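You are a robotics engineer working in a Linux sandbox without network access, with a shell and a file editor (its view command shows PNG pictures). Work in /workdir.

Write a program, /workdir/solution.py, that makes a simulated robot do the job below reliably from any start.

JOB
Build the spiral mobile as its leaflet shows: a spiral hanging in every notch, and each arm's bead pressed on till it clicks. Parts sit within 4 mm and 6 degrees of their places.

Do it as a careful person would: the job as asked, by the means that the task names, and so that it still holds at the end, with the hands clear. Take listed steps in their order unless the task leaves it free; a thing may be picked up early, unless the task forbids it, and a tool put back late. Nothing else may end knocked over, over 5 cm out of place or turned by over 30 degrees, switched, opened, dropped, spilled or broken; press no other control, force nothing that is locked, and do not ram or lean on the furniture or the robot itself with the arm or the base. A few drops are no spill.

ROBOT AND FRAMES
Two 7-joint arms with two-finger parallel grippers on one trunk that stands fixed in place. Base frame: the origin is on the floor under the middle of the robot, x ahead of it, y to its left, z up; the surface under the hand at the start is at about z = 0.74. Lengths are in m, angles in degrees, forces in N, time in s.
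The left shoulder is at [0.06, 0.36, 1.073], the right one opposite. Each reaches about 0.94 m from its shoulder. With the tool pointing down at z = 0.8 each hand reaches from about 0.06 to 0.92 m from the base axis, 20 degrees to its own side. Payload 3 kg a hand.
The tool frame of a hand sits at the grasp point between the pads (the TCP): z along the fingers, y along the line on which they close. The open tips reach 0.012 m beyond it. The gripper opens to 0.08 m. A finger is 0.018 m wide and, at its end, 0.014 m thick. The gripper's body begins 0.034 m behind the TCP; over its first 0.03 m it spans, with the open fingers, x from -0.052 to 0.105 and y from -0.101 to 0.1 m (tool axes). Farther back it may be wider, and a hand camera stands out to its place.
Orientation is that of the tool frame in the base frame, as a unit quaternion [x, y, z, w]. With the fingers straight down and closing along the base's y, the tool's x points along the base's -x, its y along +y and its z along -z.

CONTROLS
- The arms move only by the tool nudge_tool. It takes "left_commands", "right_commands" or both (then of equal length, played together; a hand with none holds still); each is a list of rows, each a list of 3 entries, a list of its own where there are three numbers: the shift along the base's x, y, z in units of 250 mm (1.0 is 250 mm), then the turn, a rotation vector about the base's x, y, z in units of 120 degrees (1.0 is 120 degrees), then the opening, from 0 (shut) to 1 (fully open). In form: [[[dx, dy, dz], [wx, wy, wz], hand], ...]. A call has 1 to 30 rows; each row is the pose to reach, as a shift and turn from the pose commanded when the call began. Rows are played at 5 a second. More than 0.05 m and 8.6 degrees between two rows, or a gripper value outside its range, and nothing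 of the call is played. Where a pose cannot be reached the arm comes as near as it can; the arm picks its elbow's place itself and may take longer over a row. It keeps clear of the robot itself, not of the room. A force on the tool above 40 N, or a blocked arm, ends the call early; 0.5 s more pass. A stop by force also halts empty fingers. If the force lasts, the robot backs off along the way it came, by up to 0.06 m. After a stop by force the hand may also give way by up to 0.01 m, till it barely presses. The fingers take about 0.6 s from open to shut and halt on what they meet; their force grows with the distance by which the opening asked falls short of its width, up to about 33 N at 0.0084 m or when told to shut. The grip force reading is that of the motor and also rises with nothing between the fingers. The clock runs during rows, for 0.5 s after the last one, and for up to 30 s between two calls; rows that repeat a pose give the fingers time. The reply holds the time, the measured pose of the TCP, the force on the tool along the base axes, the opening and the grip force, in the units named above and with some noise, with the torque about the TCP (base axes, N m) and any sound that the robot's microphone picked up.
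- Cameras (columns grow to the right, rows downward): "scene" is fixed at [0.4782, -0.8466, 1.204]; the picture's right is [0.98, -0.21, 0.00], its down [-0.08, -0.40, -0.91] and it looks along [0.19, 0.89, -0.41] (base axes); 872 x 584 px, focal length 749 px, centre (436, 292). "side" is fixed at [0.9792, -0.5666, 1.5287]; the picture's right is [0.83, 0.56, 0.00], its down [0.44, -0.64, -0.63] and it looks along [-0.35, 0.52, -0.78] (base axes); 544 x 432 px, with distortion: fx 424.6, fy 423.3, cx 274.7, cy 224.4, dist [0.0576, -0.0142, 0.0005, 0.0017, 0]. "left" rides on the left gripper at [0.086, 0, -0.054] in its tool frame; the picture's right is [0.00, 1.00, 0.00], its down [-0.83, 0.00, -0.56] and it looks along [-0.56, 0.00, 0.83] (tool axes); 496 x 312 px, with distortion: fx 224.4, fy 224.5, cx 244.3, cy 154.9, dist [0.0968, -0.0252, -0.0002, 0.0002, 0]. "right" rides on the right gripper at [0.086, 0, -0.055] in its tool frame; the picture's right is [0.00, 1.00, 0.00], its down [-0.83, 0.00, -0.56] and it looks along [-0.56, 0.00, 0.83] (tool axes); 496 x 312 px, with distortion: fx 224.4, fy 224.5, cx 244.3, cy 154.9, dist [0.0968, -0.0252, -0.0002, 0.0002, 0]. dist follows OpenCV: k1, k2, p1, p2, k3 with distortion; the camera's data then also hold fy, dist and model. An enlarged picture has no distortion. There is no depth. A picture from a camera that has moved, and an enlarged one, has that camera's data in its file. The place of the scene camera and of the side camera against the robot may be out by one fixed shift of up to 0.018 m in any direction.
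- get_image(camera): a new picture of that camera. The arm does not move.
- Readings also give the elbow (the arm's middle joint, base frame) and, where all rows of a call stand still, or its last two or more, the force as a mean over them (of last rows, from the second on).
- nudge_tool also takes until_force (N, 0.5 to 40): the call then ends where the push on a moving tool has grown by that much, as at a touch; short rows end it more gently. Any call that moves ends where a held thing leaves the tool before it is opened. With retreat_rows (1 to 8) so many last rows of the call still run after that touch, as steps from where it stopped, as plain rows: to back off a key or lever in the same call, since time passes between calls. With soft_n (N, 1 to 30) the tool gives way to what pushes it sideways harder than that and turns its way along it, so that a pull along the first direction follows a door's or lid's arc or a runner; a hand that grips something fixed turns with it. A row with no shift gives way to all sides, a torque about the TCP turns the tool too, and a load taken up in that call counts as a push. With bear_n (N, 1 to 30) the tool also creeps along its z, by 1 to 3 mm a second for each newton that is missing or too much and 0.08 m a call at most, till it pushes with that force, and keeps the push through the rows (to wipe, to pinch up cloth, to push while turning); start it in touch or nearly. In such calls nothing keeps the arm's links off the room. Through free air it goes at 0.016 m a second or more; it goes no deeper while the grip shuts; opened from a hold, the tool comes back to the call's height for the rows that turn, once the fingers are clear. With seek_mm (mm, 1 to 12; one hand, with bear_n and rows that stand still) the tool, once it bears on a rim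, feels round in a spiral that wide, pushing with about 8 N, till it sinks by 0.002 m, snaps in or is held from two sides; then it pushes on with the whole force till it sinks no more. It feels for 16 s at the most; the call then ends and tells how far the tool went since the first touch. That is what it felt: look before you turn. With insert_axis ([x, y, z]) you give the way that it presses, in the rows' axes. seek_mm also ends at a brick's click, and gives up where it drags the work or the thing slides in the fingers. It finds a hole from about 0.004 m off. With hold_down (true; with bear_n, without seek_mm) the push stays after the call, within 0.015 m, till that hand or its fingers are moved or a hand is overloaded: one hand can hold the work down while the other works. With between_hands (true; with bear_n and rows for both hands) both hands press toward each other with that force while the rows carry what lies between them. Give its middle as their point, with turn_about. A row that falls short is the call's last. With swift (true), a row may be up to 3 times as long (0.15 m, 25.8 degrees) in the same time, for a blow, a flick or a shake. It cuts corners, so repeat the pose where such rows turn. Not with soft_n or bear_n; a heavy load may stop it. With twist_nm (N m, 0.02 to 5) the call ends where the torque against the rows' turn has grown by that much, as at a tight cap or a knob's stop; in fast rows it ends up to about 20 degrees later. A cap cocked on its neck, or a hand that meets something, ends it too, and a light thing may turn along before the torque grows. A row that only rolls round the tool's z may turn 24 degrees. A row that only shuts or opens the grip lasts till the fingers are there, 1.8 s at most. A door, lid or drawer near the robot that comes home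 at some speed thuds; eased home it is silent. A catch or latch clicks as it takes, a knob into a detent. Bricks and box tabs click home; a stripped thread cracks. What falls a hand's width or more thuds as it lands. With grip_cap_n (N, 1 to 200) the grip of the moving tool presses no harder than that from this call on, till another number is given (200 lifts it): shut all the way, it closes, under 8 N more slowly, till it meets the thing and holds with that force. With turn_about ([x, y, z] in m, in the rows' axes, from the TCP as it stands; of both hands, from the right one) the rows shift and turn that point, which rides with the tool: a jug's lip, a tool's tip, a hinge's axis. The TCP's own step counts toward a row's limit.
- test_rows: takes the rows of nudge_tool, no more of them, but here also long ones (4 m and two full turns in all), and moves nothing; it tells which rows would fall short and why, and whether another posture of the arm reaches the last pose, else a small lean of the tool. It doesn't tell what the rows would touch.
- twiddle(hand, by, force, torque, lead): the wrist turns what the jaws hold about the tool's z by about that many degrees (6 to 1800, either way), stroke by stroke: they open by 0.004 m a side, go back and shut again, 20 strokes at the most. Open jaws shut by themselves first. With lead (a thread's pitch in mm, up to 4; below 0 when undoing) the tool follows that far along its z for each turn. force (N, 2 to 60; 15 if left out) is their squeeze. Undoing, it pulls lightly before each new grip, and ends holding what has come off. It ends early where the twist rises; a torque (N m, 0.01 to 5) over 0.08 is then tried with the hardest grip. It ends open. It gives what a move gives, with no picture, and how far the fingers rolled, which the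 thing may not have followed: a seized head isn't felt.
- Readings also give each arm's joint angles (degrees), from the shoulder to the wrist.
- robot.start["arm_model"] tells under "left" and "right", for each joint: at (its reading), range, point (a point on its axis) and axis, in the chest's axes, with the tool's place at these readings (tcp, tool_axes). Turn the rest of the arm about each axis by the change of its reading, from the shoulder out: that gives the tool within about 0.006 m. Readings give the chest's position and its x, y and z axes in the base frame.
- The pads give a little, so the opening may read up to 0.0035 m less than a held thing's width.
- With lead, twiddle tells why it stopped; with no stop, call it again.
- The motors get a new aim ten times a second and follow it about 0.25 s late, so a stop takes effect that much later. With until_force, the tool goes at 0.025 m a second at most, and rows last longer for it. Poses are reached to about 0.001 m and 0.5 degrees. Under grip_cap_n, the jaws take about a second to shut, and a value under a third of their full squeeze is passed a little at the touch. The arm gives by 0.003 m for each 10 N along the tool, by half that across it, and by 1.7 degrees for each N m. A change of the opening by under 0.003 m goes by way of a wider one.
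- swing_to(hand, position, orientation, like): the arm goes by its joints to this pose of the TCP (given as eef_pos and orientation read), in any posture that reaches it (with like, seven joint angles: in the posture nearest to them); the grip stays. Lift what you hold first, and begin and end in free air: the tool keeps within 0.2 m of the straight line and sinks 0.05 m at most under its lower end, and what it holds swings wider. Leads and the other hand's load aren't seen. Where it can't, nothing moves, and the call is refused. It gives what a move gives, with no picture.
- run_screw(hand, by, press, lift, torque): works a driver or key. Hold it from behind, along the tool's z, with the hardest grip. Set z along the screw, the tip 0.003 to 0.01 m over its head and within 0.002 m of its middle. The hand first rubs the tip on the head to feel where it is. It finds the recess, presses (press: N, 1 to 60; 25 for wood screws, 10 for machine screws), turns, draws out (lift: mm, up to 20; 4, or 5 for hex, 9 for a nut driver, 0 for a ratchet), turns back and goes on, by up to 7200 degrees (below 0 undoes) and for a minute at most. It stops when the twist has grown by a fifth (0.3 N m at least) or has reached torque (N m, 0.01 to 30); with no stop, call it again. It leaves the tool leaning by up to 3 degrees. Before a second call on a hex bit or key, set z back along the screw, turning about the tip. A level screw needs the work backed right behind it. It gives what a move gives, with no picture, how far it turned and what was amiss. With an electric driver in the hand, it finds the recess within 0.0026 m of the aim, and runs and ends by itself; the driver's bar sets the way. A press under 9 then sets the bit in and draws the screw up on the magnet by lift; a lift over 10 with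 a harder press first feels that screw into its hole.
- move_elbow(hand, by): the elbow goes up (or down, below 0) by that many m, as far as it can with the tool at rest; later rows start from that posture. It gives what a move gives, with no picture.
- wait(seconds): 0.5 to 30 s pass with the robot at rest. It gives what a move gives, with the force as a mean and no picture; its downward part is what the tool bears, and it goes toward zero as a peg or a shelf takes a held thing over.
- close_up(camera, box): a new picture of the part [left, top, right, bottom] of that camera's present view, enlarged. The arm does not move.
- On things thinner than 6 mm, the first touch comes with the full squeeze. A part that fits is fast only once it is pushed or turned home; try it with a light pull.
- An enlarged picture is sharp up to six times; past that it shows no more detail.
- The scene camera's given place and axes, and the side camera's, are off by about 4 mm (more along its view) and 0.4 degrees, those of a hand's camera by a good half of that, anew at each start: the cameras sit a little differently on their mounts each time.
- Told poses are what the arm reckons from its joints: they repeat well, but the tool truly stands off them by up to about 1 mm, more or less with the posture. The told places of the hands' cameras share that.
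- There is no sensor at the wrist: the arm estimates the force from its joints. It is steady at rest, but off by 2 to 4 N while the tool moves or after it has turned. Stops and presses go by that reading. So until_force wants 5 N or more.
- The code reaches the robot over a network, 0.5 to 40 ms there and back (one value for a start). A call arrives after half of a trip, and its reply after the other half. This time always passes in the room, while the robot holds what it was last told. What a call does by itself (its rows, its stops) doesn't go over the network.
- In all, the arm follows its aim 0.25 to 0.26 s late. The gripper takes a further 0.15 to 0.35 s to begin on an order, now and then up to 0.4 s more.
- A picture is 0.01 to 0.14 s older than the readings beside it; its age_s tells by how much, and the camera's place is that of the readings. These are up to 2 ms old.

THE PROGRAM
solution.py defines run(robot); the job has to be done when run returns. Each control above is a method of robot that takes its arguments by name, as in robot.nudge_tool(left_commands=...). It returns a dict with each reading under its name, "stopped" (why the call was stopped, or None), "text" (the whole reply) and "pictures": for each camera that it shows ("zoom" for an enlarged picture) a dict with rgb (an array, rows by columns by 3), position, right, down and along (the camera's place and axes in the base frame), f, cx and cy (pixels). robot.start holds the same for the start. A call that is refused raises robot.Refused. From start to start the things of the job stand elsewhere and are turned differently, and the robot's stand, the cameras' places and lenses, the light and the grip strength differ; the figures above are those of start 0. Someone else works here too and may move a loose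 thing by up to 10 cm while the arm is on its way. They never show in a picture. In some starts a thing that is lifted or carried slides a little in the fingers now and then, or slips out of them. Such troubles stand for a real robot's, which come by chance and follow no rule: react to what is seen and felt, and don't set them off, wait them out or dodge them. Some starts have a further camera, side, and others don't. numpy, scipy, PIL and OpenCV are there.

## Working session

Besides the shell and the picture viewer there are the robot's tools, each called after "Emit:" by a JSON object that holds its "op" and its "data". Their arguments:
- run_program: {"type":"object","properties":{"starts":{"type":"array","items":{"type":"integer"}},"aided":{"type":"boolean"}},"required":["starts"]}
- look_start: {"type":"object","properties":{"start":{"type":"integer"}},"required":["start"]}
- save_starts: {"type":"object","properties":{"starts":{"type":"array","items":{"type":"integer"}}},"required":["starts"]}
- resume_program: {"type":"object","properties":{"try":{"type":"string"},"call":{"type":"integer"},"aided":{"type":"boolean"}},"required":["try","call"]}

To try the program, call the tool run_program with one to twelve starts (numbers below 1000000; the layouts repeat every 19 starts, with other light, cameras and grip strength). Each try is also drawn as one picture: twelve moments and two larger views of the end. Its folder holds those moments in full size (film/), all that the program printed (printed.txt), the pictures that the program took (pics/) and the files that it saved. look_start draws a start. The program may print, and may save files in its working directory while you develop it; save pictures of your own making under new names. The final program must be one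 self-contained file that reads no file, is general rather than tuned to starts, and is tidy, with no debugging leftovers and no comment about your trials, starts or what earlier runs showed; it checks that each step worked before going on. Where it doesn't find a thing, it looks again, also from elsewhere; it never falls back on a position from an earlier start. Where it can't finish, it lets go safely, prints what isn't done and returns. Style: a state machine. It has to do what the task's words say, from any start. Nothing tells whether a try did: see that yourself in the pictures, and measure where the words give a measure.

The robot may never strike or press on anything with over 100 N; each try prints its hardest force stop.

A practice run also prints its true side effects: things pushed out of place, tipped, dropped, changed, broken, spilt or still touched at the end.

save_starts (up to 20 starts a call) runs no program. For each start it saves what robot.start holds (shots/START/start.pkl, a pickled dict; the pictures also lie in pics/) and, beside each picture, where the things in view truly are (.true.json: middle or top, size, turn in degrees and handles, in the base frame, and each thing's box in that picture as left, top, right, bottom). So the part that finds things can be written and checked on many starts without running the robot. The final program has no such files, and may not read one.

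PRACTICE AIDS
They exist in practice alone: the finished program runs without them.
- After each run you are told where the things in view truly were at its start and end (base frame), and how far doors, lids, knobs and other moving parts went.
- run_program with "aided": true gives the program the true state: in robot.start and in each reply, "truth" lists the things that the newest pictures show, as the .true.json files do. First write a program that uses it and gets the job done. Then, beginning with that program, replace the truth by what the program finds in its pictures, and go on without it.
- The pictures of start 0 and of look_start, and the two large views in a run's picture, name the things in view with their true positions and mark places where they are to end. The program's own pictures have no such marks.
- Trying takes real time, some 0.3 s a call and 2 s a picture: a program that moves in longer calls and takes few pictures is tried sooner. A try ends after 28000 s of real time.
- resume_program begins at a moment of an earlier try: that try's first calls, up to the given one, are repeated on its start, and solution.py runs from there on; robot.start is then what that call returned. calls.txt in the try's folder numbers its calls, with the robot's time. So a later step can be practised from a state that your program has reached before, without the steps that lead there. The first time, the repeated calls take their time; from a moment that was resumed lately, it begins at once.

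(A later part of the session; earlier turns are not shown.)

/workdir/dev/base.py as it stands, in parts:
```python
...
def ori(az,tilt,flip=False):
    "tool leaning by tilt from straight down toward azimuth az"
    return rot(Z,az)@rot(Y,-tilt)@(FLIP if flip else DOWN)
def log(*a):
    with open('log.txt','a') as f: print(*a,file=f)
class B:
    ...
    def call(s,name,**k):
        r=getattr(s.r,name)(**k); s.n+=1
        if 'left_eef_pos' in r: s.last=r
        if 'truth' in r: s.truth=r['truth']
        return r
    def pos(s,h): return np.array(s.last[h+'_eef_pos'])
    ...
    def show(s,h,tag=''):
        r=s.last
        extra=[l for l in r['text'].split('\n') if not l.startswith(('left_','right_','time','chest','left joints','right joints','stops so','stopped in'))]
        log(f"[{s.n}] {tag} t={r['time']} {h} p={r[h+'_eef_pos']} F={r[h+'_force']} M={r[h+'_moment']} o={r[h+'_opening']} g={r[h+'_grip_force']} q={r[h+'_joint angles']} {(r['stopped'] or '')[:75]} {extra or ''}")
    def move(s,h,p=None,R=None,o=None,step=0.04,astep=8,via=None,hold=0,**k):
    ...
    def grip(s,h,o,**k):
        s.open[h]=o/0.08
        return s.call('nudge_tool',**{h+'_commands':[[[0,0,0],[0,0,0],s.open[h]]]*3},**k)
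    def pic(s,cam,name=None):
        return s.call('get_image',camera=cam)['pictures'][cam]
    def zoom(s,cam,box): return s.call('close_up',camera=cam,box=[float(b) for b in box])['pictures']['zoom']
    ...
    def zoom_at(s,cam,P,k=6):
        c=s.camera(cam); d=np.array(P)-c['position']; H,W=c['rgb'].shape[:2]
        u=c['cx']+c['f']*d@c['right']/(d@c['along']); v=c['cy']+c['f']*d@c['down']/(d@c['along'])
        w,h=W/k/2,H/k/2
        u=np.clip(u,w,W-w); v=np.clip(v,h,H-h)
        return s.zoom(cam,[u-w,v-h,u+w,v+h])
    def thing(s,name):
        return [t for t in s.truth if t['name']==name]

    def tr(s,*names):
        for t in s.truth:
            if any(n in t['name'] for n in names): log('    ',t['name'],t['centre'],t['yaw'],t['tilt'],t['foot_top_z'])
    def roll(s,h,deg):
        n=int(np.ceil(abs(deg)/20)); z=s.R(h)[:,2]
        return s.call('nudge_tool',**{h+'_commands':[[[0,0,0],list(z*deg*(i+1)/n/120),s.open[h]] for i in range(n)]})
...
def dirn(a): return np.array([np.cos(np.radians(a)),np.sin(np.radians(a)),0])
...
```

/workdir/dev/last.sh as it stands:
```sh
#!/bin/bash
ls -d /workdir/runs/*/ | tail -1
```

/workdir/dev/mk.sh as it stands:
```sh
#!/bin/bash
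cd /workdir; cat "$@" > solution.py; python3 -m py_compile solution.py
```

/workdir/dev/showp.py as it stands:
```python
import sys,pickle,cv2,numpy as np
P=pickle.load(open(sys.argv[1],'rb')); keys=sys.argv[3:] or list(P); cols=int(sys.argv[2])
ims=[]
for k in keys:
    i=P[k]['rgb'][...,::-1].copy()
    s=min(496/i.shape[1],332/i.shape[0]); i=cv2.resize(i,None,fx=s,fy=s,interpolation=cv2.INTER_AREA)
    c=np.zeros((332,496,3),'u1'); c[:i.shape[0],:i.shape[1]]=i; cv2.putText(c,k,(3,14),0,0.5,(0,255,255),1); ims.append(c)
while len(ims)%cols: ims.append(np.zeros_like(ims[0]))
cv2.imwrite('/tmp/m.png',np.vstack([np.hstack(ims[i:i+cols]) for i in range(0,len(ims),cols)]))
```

View /tmp/m.png

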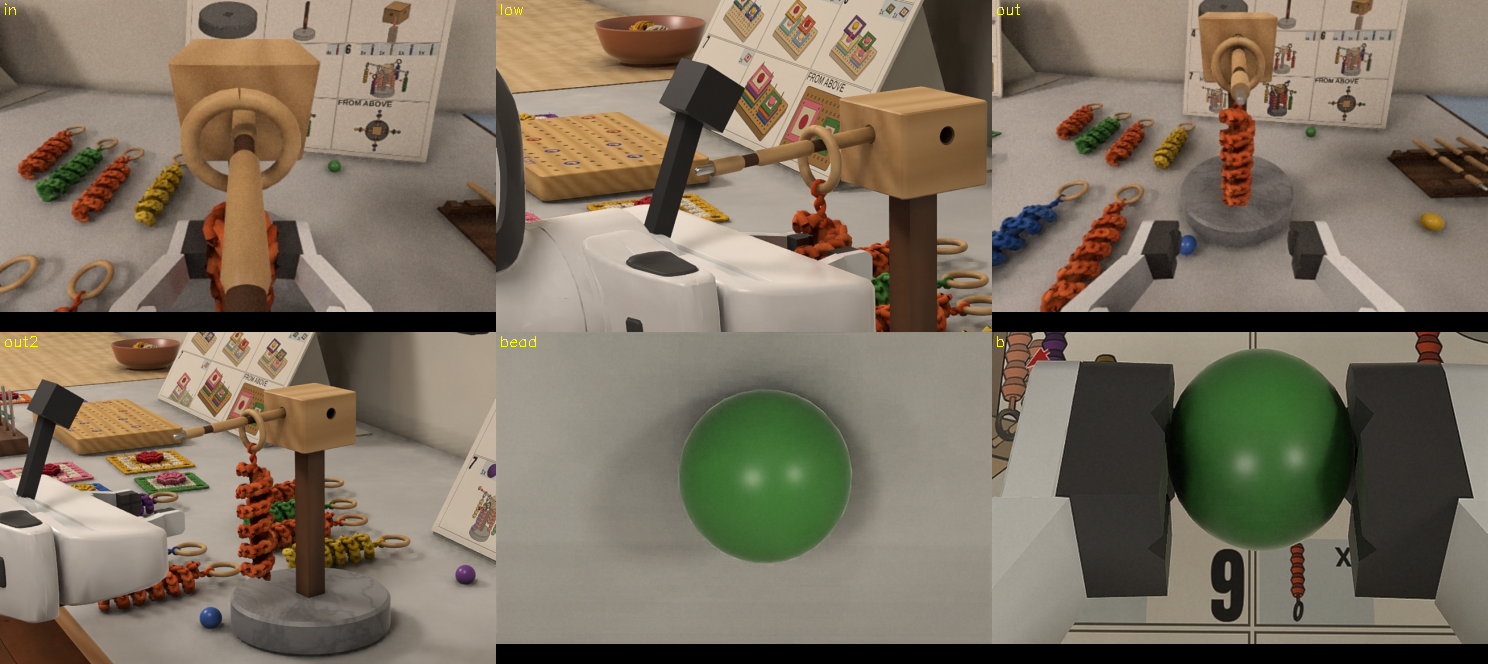

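```bash
cd /workdir; cat > dev/e1.py <<'E'
def run(robot):
    b=B(robot); P={}
    H=np.array([0.579,0.025,0]); d=dirn(10)
    def T(*n): b.truth=[t for t in b.truth if t['centre'][2]>0.8]; b.tr(*n)
    h='right'; b.move(h,[0.5,-0.25,1.0]); b.roll(h,-180)
    h='left'; b.roll(h,180); b.move(h,H+[0,0,1.03],ori(10,0,True),o=0.08); b.move(h,H+[0,0,0.9525],step=0.01); b.grip(h,0,grip_cap_n=200); b.show(h,'hold'); b.pic('scene'); T('hub','arm')
    h='right'
    b.move(h,[0.35,-0.15,0.97]); b.move(h,[0.33,-0.02,0.95],ori(-10,30,True)); b.show(h); b.move(h,[0.35,-0.01,0.94],ori(-10,60,True)); b.show(h)
    b.move(h,H-d*0.165+[0,0,0.928],ori(10,91,True)); b.show(h);  P['pre']=b.pic(h);  P['pre2']=b.zoom_at('scene',H-d*0.14+[0,0,0.93],6); T('bead','arm','hub')
    P['pre3']=b.zoom_at(h,H-d*0.14+[0,0,0.928],3)
    pickle.dump(P,open('P.pkl','wb'))
E
dev/mk.sh dev/base.py dev/e1.py
```

```text
(no output)
```

Emit:
{"op": "resume_program", "data": {"try": "runs/014_start3", "call": 148, "aided": true}}

```text
start 3: the program ran to its end; ended at 185 s after 16 calls; force stops 0; side effects: mobile hub is still touched; mobile bead green is still touched; picture: runs/015_start3/film.png
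truly, at the start (base frame, m): mobile foot middle [0.632, 0.024, 0.755], turned 100.0 degrees; mobile post middle [0.651, -0.119, 0.749], turned -111.0 degrees; mobile hub middle [0.495, -0.155, 0.762], turned 123.0 degrees; mobile arm middle [0.685, -0.224, 0.76], turned -76.0 degrees; mobile spiral middle [0.498, 0.151, 0.754], turned -82.0 degrees; mobile spiral middle [0.711, 0.299, 0.754], turned -86.0 degrees; mobile arm middle [0.693, -0.259, 0.76], turned -76.0 degrees; mobile spiral middle [0.689, 0.234, 0.754], turned -83.0 degrees; mobile spiral middle [0.493, 0.24, 0.754], turned -98.0 degrees; mobile arm middle [0.702, -0.294, 0.76], turned -76.0 degrees; mobile spiral middle [0.506, 0.315, 0.754], turned -88.0 degrees; mobile spiral middle [0.689, 0.154, 0.754], turned -89.0 degrees; mobile arm middle [0.711, -0.329, 0.76], turned -76.0 degrees; mobile spiral middle [0.745, 0.376, 0.754], turned -74.0 degrees; mobile spiral middle [0.542, 0.405, 0.754], turned -66.0 degrees; end bead middle [0.776, -0.087, 0.749], turned -46.0 degrees
truly, at the end (base frame, m): mobile foot middle [0.578, 0.025, 0.755], turned -170.0 degrees; mobile post middle [0.578, 0.025, 0.835], turned -170.0 degrees; mobile hub middle [0.578, 0.026, 0.926], turned -170.0 degrees; mobile arm middle [0.508, 0.013, 0.931], turned -81.0 degrees; mobile spiral middle [0.498, 0.151, 0.754], turned -82.0 degrees; mobile spiral middle [0.711, 0.299, 0.754], turned -86.0 degrees; mobile arm middle [0.694, -0.259, 0.76], turned -76.0 degrees; mobile spiral middle [0.689, 0.234, 0.754], turned -83.0 degrees; mobile spiral middle [0.493, 0.24, 0.754], turned -98.0 degrees; mobile arm middle [0.702, -0.294, 0.76], turned -76.0 degrees; mobile spiral middle [0.522, 0.016, 0.866], turned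 -79.0 degrees; mobile spiral middle [0.689, 0.154, 0.754], turned -89.0 degrees; mobile arm middle [0.711, -0.329, 0.76], turned -76.0 degrees; mobile spiral middle [0.745, 0.376, 0.754], turned -74.0 degrees; mobile spiral middle [0.542, 0.405, 0.754], turned -66.0 degrees; end bead middle [0.421, -0.003, 0.929], turned 99.0 degrees
```

```bash
cd /workdir; D=$(dev/last.sh); cat $D/log.txt | cut -c1-280; python3 dev/showp.py $D/P.pkl 3; tail -1 $D/calls.txt
```

```text
[6] hold t=178.7 left p=[0.5797, 0.0251, 0.952] F=[4.3, 2.8, 10.2] M=[0.16, -0.18, 0.01] o=0.0555 g=39.2 q=[39.3, 19.6, -7.0, 110.6, 3.1, 49.9, -138.8]  
     mobile hub [0.578, 0.025, 0.926] -170.0 0 [0.904, 0.948]
     mobile arm [0.508, 0.013, 0.931] -81.0 93 [0.924, 0.939]
[9]  t=181.6 right p=[0.3309, -0.0197, 0.9505] F=[0.5, -2.5, -0.6] M=[-0.05, -0.1, 0.28] o=0.0189 g=39.1 q=[83.7, -11.1, -27.0, 151.9, -56.2, 39.7, -68.0]  
[10]  t=183.0 right p=[0.3494, -0.01, 0.9402] F=[1.4, -2.2, -1.1] M=[-0.15, 0.1, 0.3] o=0.0189 g=39.0 q=[84.3, -0.1, -17.3, 148.8, -83.7, 58.5, -37.0]  
[11]  t=184.5 right p=[0.4164, -0.0039, 0.928] F=[1.3, -2.8, 1.3] M=[-0.23, 0.14, 0.53] o=0.0189 g=38.4 q=[87.1, 15.7, -23.5, 149.8, -123.7, 76.9, -9.6]  
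     mobile hub [0.578, 0.025, 0.926] -170.0 0 [0.904, 0.948]
     mobile arm [0.508, 0.013, 0.931] -81.0 93 [0.924, 0.939]
     end bead [0.421, -0.003, 0.929] 99.0 91 [0.915, 0.943]
164 184.6 s close_up
```

View /tmp/m.png

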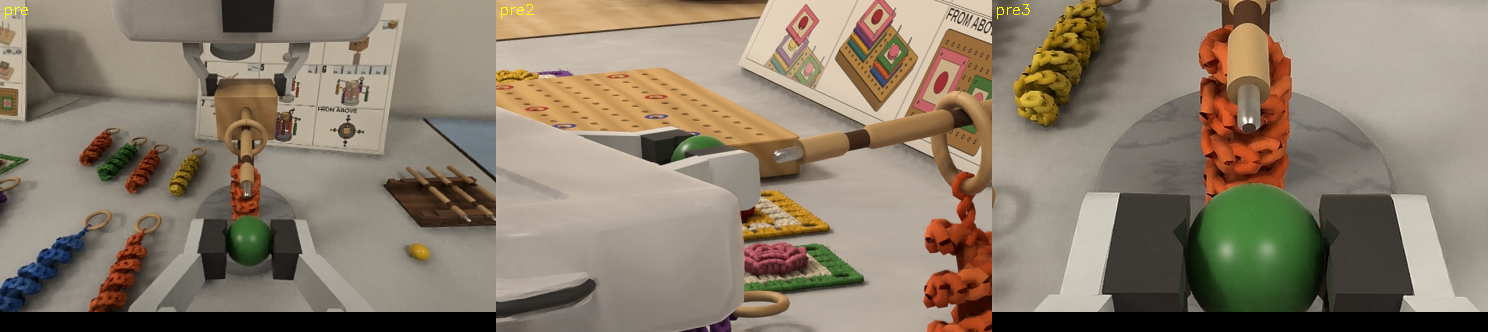

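```bash
cd /workdir; cat > dev/e1.py <<'E'
def run(robot):
    b=B(robot); P={}; h='right'
    H=np.array([0.579,0.025,0]); d=dirn(9)
    def T(*n): b.truth=[t for t in b.truth if t['centre'][2]>0.8]; b.tr(*n)
    b.move(h,b.pos(h)+dirn(99)*0.0012+[0,0,-0.001]+d*0.016,step=0.004); b.show(h); P['a']=b.zoom_at(h,b.pos(h)+d*0.01,3); T('bead','arm')
    for i in range(9):
        b.move(h,b.pos(h)+d*0.003,step=0.001,hold=2); b.show(h); log('    L',b.last['left_force']); P['s%d'%i]=b.zoom_at(h,b.pos(h)+d*0.01,3); T('bead','arm')
        if b.last['stopped'] or 'click' in b.last['text']: break
    log(b.last['text'],list(b.last))
    b.grip(h,0.04); b.move(h,b.pos(h)-d*0.05); P['rel']=b.zoom_at('scene',H-d*0.1+[0,0,0.93],6); T('bead','arm','hub')
    b.grip('left',0.08); b.move('left',b.pos('left')+[0,0,0.05]); b.pic('scene');  T('bead','arm','hub','spiral')
    pickle.dump(P,open('P.pkl','wb'))
E
dev/mk.sh dev/base.py dev/e1.py
```

```text
(no output)
```

Emit:
{"op": "resume_program", "data": {"try": "runs/015_start3", "call": 164, "aided": true}}

```text
start 3: the program ran to its end; ended at 204 s after 28 calls; force stops 0; side effects: none; picture: runs/016_start3/film.png
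truly, at the start (base frame, m): mobile foot middle [0.632, 0.024, 0.755], turned 100.0 degrees; mobile post middle [0.651, -0.119, 0.749], turned -111.0 degrees; mobile hub middle [0.495, -0.155, 0.762], turned 123.0 degrees; mobile arm middle [0.685, -0.224, 0.76], turned -76.0 degrees; mobile spiral middle [0.498, 0.151, 0.754], turned -82.0 degrees; mobile spiral middle [0.711, 0.299, 0.754], turned -86.0 degrees; mobile arm middle [0.693, -0.259, 0.76], turned -76.0 degrees; mobile spiral middle [0.689, 0.234, 0.754], turned -83.0 degrees; mobile spiral middle [0.493, 0.24, 0.754], turned -98.0 degrees; mobile arm middle [0.702, -0.294, 0.76], turned -76.0 degrees; mobile spiral middle [0.506, 0.315, 0.754], turned -88.0 degrees; mobile spiral middle [0.689, 0.154, 0.754], turned -89.0 degrees; mobile arm middle [0.711, -0.329, 0.76], turned -76.0 degrees; mobile spiral middle [0.745, 0.376, 0.754], turned -74.0 degrees; mobile spiral middle [0.542, 0.405, 0.754], turned -66.0 degrees; end bead middle [0.776, -0.087, 0.749], turned -46.0 degrees
truly, at the end (base frame, m): mobile foot middle [0.578, 0.025, 0.755], turned -170.0 degrees; mobile post middle [0.578, 0.025, 0.835], turned -170.0 degrees; mobile hub middle [0.577, 0.025, 0.926], turned -170.0 degrees; mobile arm middle [0.509, 0.013, 0.929], turned -81.0 degrees; mobile spiral middle [0.498, 0.151, 0.754], turned -82.0 degrees; mobile spiral middle [0.711, 0.299, 0.754], turned -86.0 degrees; mobile arm middle [0.694, -0.259, 0.76], turned -76.0 degrees; mobile spiral middle [0.689, 0.234, 0.754], turned -83.0 degrees; mobile spiral middle [0.493, 0.24, 0.754], turned -98.0 degrees; mobile arm middle [0.702, -0.294, 0.76], turned -76.0 degrees; mobile spiral middle [0.523, 0.015, 0.865], turned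 -78.0 degrees; mobile spiral middle [0.689, 0.154, 0.754], turned -89.0 degrees; mobile arm middle [0.711, -0.329, 0.76], turned -76.0 degrees; mobile spiral middle [0.745, 0.376, 0.754], turned -74.0 degrees; mobile spiral middle [0.542, 0.405, 0.754], turned -66.0 degrees; end bead middle [0.45, 0.002, 0.925], turned 96.0 degrees
```

```bash
cd /workdir; D=$(dev/last.sh); sed -e 's/q=\[[^]]*\]//' $D/log.txt | grep -v '^left_\|^right_\|^chest' | cut -c1-380;  tail -1 $D/calls.txt
```

```text
[1]  t=186.1 right p=[0.4325, -0.0005, 0.9273] F=[0.2, -3.2, 2.2] M=[-0.24, 0.19, 0.43] o=0.0189 g=38.9   
     mobile arm [0.508, 0.013, 0.931] -81.0 93 [0.924, 0.939]
     end bead [0.438, 0.0, 0.928] 99.0 91 [0.914, 0.943]
[4]  t=187.6 right p=[0.4353, 0.0006, 0.9273] F=[0.0, -3.6, 0.7] M=[-0.11, 0.04, 0.56] o=0.0189 g=38.7   
    L [4.9, 1.5, 8.9]
     mobile arm [0.508, 0.013, 0.931] -81.0 93 [0.924, 0.939]
     end bead [0.44, 0.001, 0.928] 99.0 91 [0.914, 0.943]
[6]  t=189.1 right p=[0.4383, 0.0012, 0.9272] F=[0.7, -3.8, 0.1] M=[-0.22, 0.02, 0.59] o=0.0189 g=39.3   
    L [4.7, 1.8, 8.9]
     mobile arm [0.508, 0.013, 0.931] -81.0 93 [0.924, 0.939]
     end bead [0.443, 0.002, 0.928] 99.0 91 [0.914, 0.943]
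[8]  t=190.7 right p=[0.4409, 0.001, 0.9273] F=[-0.5, -3.1, -0.5] M=[-0.08, -0.05, 0.54] o=0.0189 g=38.8   
    L [4.3, 2.3, 8.9]
     mobile arm [0.508, 0.013, 0.931] -81.0 93 [0.924, 0.939]
     end bead [0.446, 0.002, 0.928] 99.0 91 [0.914, 0.943]
[10]  t=192.2 right p=[0.4438, 0.0017, 0.9274] F=[0.2, -2.3, 0.4] M=[-0.07, 0.08, 0.48] o=0.0189 g=39.1   
    L [4.7, 2.4, 8.4]
     mobile arm [0.509, 0.013, 0.931] -81.0 93 [0.924, 0.939]
     end bead [0.449, 0.003, 0.928] 99.0 91 [0.914, 0.943]
[12]  t=193.7 right p=[0.4465, 0.002, 0.9273] F=[-1.5, -1.8, 0.7] M=[-0.26, -0.08, 0.34] o=0.0189 g=38.6   ['heard: snap']
    L [5.5, 1.7, 8.0]
     mobile arm [0.511, 0.014, 0.931] -81.0 93 [0.923, 0.939]
     end bead [0.452, 0.003, 0.928] 99.0 91 [0.914, 0.943]
[14]  t=195.2 right p=[0.4477, 0.0027, 0.9268] F=[-4.9, -2.7, 1.2] M=[-0.25, 0.05, 0.49] o=0.0189 g=38.9   
    L [8.7, 2.6, 8.4]
     mobile arm [0.512, 0.014, 0.931] -81.0 93 [0.923, 0.939]
     end bead [0.453, 0.004, 0.928] 99.0 91 [0.914, 0.942]
[16]  t=196.7 right p=[0.4494, 0.0032, 0.9266] F=[-9.1, -3.6, 0.3] M=[-0.24, -0.08, 0.5] o=0.0189 g=38.9   
    L [13.0, 3.0, 8.2]
     mobile arm [0.514, 0.015, 0.931] -81.0 93 [0.922, 0.939]
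     end bead [0.454, 0.004, 0.928] 98.0 92 [0.913, 0.942]
[18]  t=198.3 right p=[0.4508, 0.004, 0.9262] F=[-12.4, -4.8, 0.7] M=[-0.12, -0.12, 0.42] o=0.0189 g=39.2   
    L [15.2, 4.5, 8.8]
     mobile arm [0.515, 0.015, 0.931] -81.0 93 [0.922, 0.939]
     end bead [0.456, 0.005, 0.927] 97.0 93 [0.913, 0.942]
[20]  t=199.8 right p=[0.4526, 0.0039, 0.9253] F=[-16.0, -5.6, 0.9] M=[-0.22, 0.0, 0.45] o=0.0189 g=39.0   
    L [17.8, 4.3, 8.5]
     mobile arm [0.516, 0.016, 0.93] -81.0 94 [0.922, 0.939]
     end bead [0.457, 0.005, 0.926] 97.0 94 [0.912, 0.941]
time: 199.8
right joints allow a turn about the tool's z of: [130.0, -230.0]
stops so far: 1, the hardest at 40 N ['stopped', 'text', 'time', 'left_eef_pos', 'left_orientation', 'left_force', 'left_mean force', 'left_moment', 'left_opening', 'left_grip_force', 'left_joint angles', 'left_elbow', 'right_eef_pos', 'right_orientation', 'right_force', 'right_mean force', 'right_moment', 'right_opening', 'right_grip_force', 'right_joint angles', 'right_elbow'
     mobile hub [0.578, 0.025, 0.926] -170.0 0 [0.904, 0.948]
     mobile arm [0.51, 0.013, 0.931] -80.0 92 [0.924, 0.939]
     end bead [0.451, 0.003, 0.929] 98.0 92 [0.915, 0.943]
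     mobile hub [0.577, 0.025, 0.926] -170.0 2 [0.903, 0.949]
     mobile arm [0.509, 0.013, 0.929] -81.0 94 [0.92, 0.939]
     mobile spiral [0.523, 0.015, 0.865] -78.0 2 [0.79, 0.94]
     end bead [0.45, 0.002, 0.925] 96.0 94 [0.91, 0.939]
192 204.5 s get_image
```

```bash
cd /workdir
cat > dev/e1.py <<'E'
def run(robot):
    b=B(robot); P={}
    def keep(k,h,p): P[k]=dict(p,tcp=b.pos(h),R=b.R(h),o=b.last[h+'_opening'],hand=h)
    for h,sg in(('left',1),('right',-1)):
        b.move(h,[0.50,sg*0.33,1.10],ori(0,-10))
    for h in('left','right'):
        for o in(0.08,0.04):
            b.grip(h,o); b.call('wait',seconds=0.5)
            for sg in(-1,1): keep(f'f_{h}_{o}_{sg}',h,b.zoom_at(h,b.pos(h)+b.R(h)@[0.004,sg*(o/2+0.005),-0.003],4))
        b.grip(h,0.08)
    W=[0,0,496,312]
    for h,sg in(('left',1),('right',-1)):
        keep(f's_{h}_0',h,b.zoom(h,W)); keep(f'r_{h}_0',h,b.pic(h))
        b.move(h,[0.68,sg*0.30,1.06],ori(0,-5)); keep(f's_{h}_1',h,b.zoom(h,W))
        b.move(h,[0.66,sg*0.04,1.06],ori(-sg*10,0)); keep(f's_{h}_2',h,b.zoom(h,W)); b.show(h)
        b.move(h,[0.50,sg*0.04,1.08],ori(0,-10)); keep(f's_{h}_3',h,b.zoom(h,W))
        b.move(h,[0.40,sg*0.36,1.08],ori(0,0))
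    b.pic('scene'); f=np.array(b.thing('mobile foot')[0]['centre']); f[2]=0.77
    pickle.dump(P,open('P.pkl','wb'))
    if f[0]<0.66:
      for h,sg in(('left',1),('right',-1)):
        for i,(az,t,d) in enumerate([(0,0,.1),(0,-20,.2),(60,0,.1),(-60,0,.1),(-sg*120,0,.12),(-sg*180,0,.1),(-sg*180,-25,.15),(-sg*90,0,.2),(0,20,.1),(sg*45,-15,.07)]):
            R=ori(az,t); p=f+[0,0,d]+R@[0.02,0,0]
            if abs(az)==180: b.move(h,None,ori(-sg*150,0))
            if i==8: b.move(h,f+[0,0,.15],ori(-sg*45,0))
            b.move(h,p,R); keep(f'h_{h}_{i}',h,b.zoom_at(h,f,5))
        b.move(h,f+[-0.1,0,0.25],ori(0,0)); b.move(h,[0.40,sg*0.36,1.08],ori(0,0))
      from scipy.spatial.transform import Rotation
      h='left'
      for p,R,q in(([0.45,0.28,1.0],ori(0,0,True),[5,0,5,140,0,50,-170]),([0.42,0.0,0.93],ori(5,90,True),[25,18,28,144,-128,82,-21]),([0.45,0.28,1.0],ori(0,0,True),[5,0,5,140,0,50,-170])):
        b.call('swing_to',hand=h,position=p,orientation=list(Rot.from_matrix(R).as_quat()),like=q); b.show(h,'swing')
      b.move(h,[0.55,0.05,0.9],ori(0,0,True)); b.grip(h,0.04)
      b.move(h,[0.45,0.07,0.77]); b.move(h,[0.45,0.07,0.74],step=0.001,until_force=5); b.show(h,'table')
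      b.move(h,[0.45,0.07,0.77],ori(0,30,True)); b.move(h,[0.45,0.07,0.74],step=0.001,until_force=5); b.show(h,'table30')
      b.move(h,[0.45,0.07,0.9])
    pickle.dump(P,open('P.pkl','wb'))
E
dev/mk.sh dev/base.py dev/e1.py
```

```text
(no output)
```

Emit:
{"op": "run_program", "data": {"starts": [3,1,8,13], "aided": true}}

```text
start 3: the program ran to its end; ended at 123 s after 101 calls; force stops 0; side effects: none; picture: runs/017_start3/film.png
truly, at the start (base frame, m): mobile foot middle [0.632, 0.024, 0.755], turned 100.0 degrees; mobile post middle [0.651, -0.119, 0.749], turned -111.0 degrees; mobile hub middle [0.495, -0.155, 0.762], turned 123.0 degrees; mobile arm middle [0.685, -0.224, 0.76], turned -76.0 degrees; mobile spiral middle [0.498, 0.151, 0.754], turned -82.0 degrees; mobile spiral middle [0.711, 0.299, 0.754], turned -86.0 degrees; mobile arm middle [0.693, -0.259, 0.76], turned -76.0 degrees; mobile spiral middle [0.689, 0.234, 0.754], turned -83.0 degrees; mobile spiral middle [0.493, 0.24, 0.754], turned -98.0 degrees; mobile arm middle [0.702, -0.294, 0.76], turned -76.0 degrees; mobile spiral middle [0.506, 0.315, 0.754], turned -88.0 degrees; mobile spiral middle [0.689, 0.154, 0.754], turned -89.0 degrees; mobile arm middle [0.711, -0.329, 0.76], turned -76.0 degrees; mobile spiral middle [0.745, 0.376, 0.754], turned -74.0 degrees; mobile spiral middle [0.542, 0.405, 0.754], turned -66.0 degrees; end bead middle [0.776, -0.087, 0.749], turned -46.0 degrees
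truly, at the end (base frame, m): mobile foot middle [0.632, 0.024, 0.755], turned 100.0 degrees; mobile post middle [0.651, -0.119, 0.749], turned -111.0 degrees; mobile hub middle [0.495, -0.155, 0.762], turned 123.0 degrees; mobile arm middle [0.685, -0.224, 0.76], turned -76.0 degrees; mobile spiral middle [0.498, 0.151, 0.754], turned -82.0 degrees; mobile spiral middle [0.711, 0.299, 0.754], turned -86.0 degrees; mobile arm middle [0.693, -0.259, 0.76], turned -76.0 degrees; mobile spiral middle [0.689, 0.234, 0.754], turned -83.0 degrees; mobile spiral middle [0.493, 0.24, 0.754], turned -98.0 degrees; mobile arm middle [0.702, -0.294, 0.76], turned -76.0 degrees; mobile spiral middle [0.506, 0.315, 0.754], turned -88.0 degrees; mobile spiral middle [0.689, 0.154, 0.754], turned -89.0 degrees; mobile arm middle [0.711, -0.329, 0.76], turned -76.0 degrees; mobile spiral middle [0.745, 0.376, 0.754], turned -74.0 degrees; mobile spiral middle [0.542, 0.405, 0.754], turned -66.0 degrees; end bead middle [0.776, -0.087, 0.749], turned -46.0 degrees

start 1: the program ran to its end; ended at 32 s after 41 calls; force stops 0; side effects: none; picture: runs/017_start1/film.png
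truly, at the start (base frame, m): mobile foot middle [0.754, -0.063, 0.755], turned -123.0 degrees; mobile post middle [0.593, -0.217, 0.749], turned -73.0 degrees; mobile hub middle [0.618, -0.353, 0.762], turned 89.0 degrees; mobile arm middle [0.765, -0.306, 0.76], turned -104.0 degrees; mobile spiral middle [0.553, 0.069, 0.754], turned -95.0 degrees; mobile spiral middle [0.833, 0.197, 0.754], turned -91.0 degrees; mobile arm middle [0.756, -0.341, 0.76], turned -104.0 degrees; mobile spiral middle [0.784, 0.129, 0.754], turned -90.0 degrees; mobile spiral middle [0.545, 0.143, 0.754], turned -89.0 degrees; mobile arm middle [0.747, -0.376, 0.76], turned -104.0 degrees; mobile spiral middle [0.592, 0.197, 0.754], turned -92.0 degrees; mobile spiral middle [0.749, 0.07, 0.754], turned -90.0 degrees; mobile arm middle [0.738, -0.411, 0.76], turned -104.0 degrees; mobile spiral middle [0.788, 0.282, 0.754], turned -113.0 degrees; mobile spiral middle [0.609, 0.285, 0.754], turned -113.0 degrees; end bead middle [0.568, -0.012, 0.749], turned 23.0 degrees
truly, at the end (base frame, m): mobile foot middle [0.754, -0.063, 0.755], turned -123.0 degrees; mobile post middle [0.593, -0.217, 0.749], turned -73.0 degrees; mobile hub middle [0.618, -0.353, 0.762], turned 89.0 degrees; mobile arm middle [0.765, -0.306, 0.76], turned -104.0 degrees; mobile spiral middle [0.553, 0.069, 0.754], turned -95.0 degrees; mobile spiral middle [0.833, 0.197, 0.754], turned -91.0 degrees; mobile arm middle [0.756, -0.341, 0.76], turned -104.0 degrees; mobile spiral middle [0.784, 0.129, 0.754], turned -90.0 degrees; mobile spiral middle [0.545, 0.143, 0.754], turned -89.0 degrees; mobile arm middle [0.747, -0.376, 0.76], turned -104.0 degrees; mobile spiral middle [0.592, 0.197, 0.754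], turned -92.0 degrees; mobile spiral middle [0.749, 0.07, 0.754], turned -90.0 degrees; mobile arm middle [0.738, -0.411, 0.76], turned -104.0 degrees; mobile spiral middle [0.788, 0.282, 0.754], turned -113.0 degrees; mobile spiral middle [0.609, 0.285, 0.754], turned -113.0 degrees; end bead middle [0.568, -0.012, 0.749], turned 23.0 degrees

start 8: the program ran to its end; ended at 31 s after 41 calls; force stops 0; side effects: none; picture: runs/017_start8/film.png
truly, at the start (base frame, m): mobile foot middle [0.768, 0.089, 0.755], turned 90.0 degrees; mobile post middle [0.687, -0.032, 0.749], turned -96.0 degrees; mobile hub middle [0.57, -0.216, 0.762], turned 108.0 degrees; mobile arm middle [0.715, -0.119, 0.76], turned -93.0 degrees; mobile spiral middle [0.577, 0.119, 0.754], turned -84.0 degrees; mobile spiral middle [0.851, 0.347, 0.754], turned -87.0 degrees; mobile arm middle [0.714, -0.155, 0.76], turned -93.0 degrees; mobile spiral middle [0.777, 0.276, 0.754], turned -88.0 degrees; mobile spiral middle [0.596, 0.292, 0.754], turned -91.0 degrees; mobile arm middle [0.712, -0.191, 0.76], turned -93.0 degrees; mobile spiral middle [0.57, 0.348, 0.754], turned -88.0 degrees; mobile spiral middle [0.736, 0.201, 0.754], turned -92.0 degrees; mobile arm middle [0.711, -0.227, 0.76], turned -93.0 degrees; mobile spiral middle [0.792, 0.441, 0.754], turned -98.0 degrees; mobile spiral middle [0.557, 0.406, 0.754], turned -88.0 degrees; end bead middle [0.604, -0.136, 0.749], turned -42.0 degrees
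truly, at the end (base frame, m): mobile foot middle [0.768, 0.089, 0.755], turned 90.0 degrees; mobile post middle [0.687, -0.032, 0.749], turned -96.0 degrees; mobile hub middle [0.57, -0.216, 0.762], turned 108.0 degrees; mobile arm middle [0.715, -0.119, 0.76], turned -93.0 degrees; mobile spiral middle [0.577, 0.119, 0.754], turned -84.0 degrees; mobile spiral middle [0.851, 0.347, 0.754], turned -87.0 degrees; mobile arm middle [0.714, -0.155, 0.76], turned -93.0 degrees; mobile spiral middle [0.777, 0.276, 0.754], turned -88.0 degrees; mobile spiral middle [0.596, 0.292, 0.754], turned -91.0 degrees; mobile arm middle [0.712, -0.191, 0.76], turned -93.0 degrees; mobile spiral middle [0.57, 0.348, 0.754], turned -88.0 degrees; mobile spiral middle [0.736, 0.201, 0.754], turned -92.0 degrees; mobile arm middle [0.711, -0.227, 0.76], turned -93.0 degrees; mobile spiral middle [0.792, 0.441, 0.754], turned -98.0 degrees; mobile spiral middle [0.557, 0.406, 0.754], turned -88.0 degrees; end bead middle [0.604, -0.136, 0.749], turned -42.0 degrees

start 13: the program ran to its end; ended at 33 s after 41 calls; force stops 0; side effects: none; picture: runs/017_start13/film.png
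truly, at the start (base frame, m): mobile foot middle [0.795, 0.074, 0.755], turned -39.0 degrees; mobile post middle [0.8, -0.081, 0.749], turned -90.0 degrees; mobile hub middle [0.599, -0.248, 0.762], turned 71.0 degrees; mobile arm middle [0.755, -0.152, 0.76], turned -65.0 degrees; mobile spiral middle [0.597, 0.207, 0.754], turned -93.0 degrees; mobile spiral middle [0.903, 0.355, 0.754], turned -80.0 degrees; mobile arm middle [0.771, -0.185, 0.76], turned -65.0 degrees; mobile spiral middle [0.799, 0.286, 0.754], turned -90.0 degrees; mobile spiral middle [0.608, 0.296, 0.754], turned -87.0 degrees; mobile arm middle [0.786, -0.217, 0.76], turned -65.0 degrees; mobile spiral middle [0.6, 0.364, 0.754], turned -89.0 degrees; mobile spiral middle [0.791, 0.209, 0.754], turned -90.0 degrees; mobile arm middle [0.802, -0.25, 0.76], turned -65.0 degrees; mobile spiral middle [0.87, 0.449, 0.754], turned -91.0 degrees; mobile spiral middle [0.683, 0.465, 0.754], turned -75.0 degrees; end bead middle [0.568, -0.048, 0.749], turned -54.0 degrees
truly, at the end (base frame, m): mobile foot middle [0.795, 0.074, 0.755], turned -39.0 degrees; mobile post middle [0.8, -0.081, 0.749], turned -90.0 degrees; mobile hub middle [0.599, -0.248, 0.762], turned 71.0 degrees; mobile arm middle [0.755, -0.152, 0.76], turned -65.0 degrees; mobile spiral middle [0.597, 0.207, 0.754], turned -93.0 degrees; mobile spiral middle [0.903, 0.355, 0.754], turned -80.0 degrees; mobile arm middle [0.771, -0.185, 0.76], turned -65.0 degrees; mobile spiral middle [0.799, 0.286, 0.754], turned -90.0 degrees; mobile spiral middle [0.608, 0.296, 0.754], turned -87.0 degrees; mobile arm middle [0.786, -0.217, 0.76], turned -65.0 degrees; mobile spiral middle [0.6, 0.364, 0.754], turned -89.0 degrees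; mobile spiral middle [0.791, 0.209, 0.754], turned -90.0 degrees; mobile arm middle [0.802, -0.25, 0.76], turned -65.0 degrees; mobile spiral middle [0.87, 0.449, 0.754], turned -91.0 degrees; mobile spiral middle [0.683, 0.465, 0.754], turned -75.0 degrees; end bead middle [0.568, -0.048, 0.749], turned -54.0 degrees
```

```bash
cd /workdir; D=runs/017_start3; cat $D/log.txt | cut -c1-280; python3 dev/showp.py $D/P.pkl 3 f_left_0.08_-1 f_left_0.08_1 f_right_0.04_1 s_left_0 s_left_1 s_right_2
```

```text
[28]  t=19.1 left p=[0.6603, 0.0404, 1.0604] F=[-1.1, 1.6, 0.8] M=[-0.15, -0.19, 0.0] o=0.08 g=0.0 q=[24.0, 23.9, 5.1, 87.4, -2.5, 68.4, 19.8]  
[37]  t=26.4 right p=[0.6587, -0.04, 1.0605] F=[-1.6, 2.4, 0.5] M=[-0.18, -0.22, 0.11] o=0.08 g=0.1 q=[21.4, 24.1, 8.2, 87.2, -3.6, 69.0, 20.2]  
[92] swing t=98.0 left p=[0.4498, 0.2802, 1.0002] F=[4.5, 0.5, 8.8] M=[0.37, -0.26, 0.15] o=0.08 g=0.0 q=[14.2, -20.4, -2.7, 151.6, -1.3, 49.0, -167.2]  
[93] swing t=102.1 left p=[0.4192, -0.0004, 0.9304] F=[0.4, 4.8, 4.5] M=[0.41, 0.19, -0.25] o=0.08 g=0.2 q=[33.0, 21.1, 33.5, 143.4, -112.9, 93.4, -21.6]  
[94] swing t=106.2 left p=[0.4504, 0.28, 1.0006] F=[5.0, 2.6, 9.0] M=[0.12, -0.23, 0.02] o=0.08 g=0.0 q=[13.8, -20.4, -2.2, 151.5, -1.1, 49.0, -167.6]  
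[98] table t=115.8 left p=[0.4504, 0.0701, 0.7525] F=[0.2, 1.1, -0.9] M=[-0.26, 0.01, 0.06] o=0.04 g=0.0 q=[29.1, 28.7, 5.6, 137.1, -11.3, 14.5, -135.1] stopped in row 21 (left hand): the force on the tool changed by as much as  
[100] table30 t=121.4 left p=[0.45, 0.07, 0.7551] F=[0.3, 0.7, 0.4] M=[-0.01, 0.11, -0.06] o=0.04 g=0.1 q=[88.4, 44.9, -45.2, 146.1, -15.6, -19.6, -107.1] stopped in row 18 (left hand): the force on the tool changed by as much as  
```

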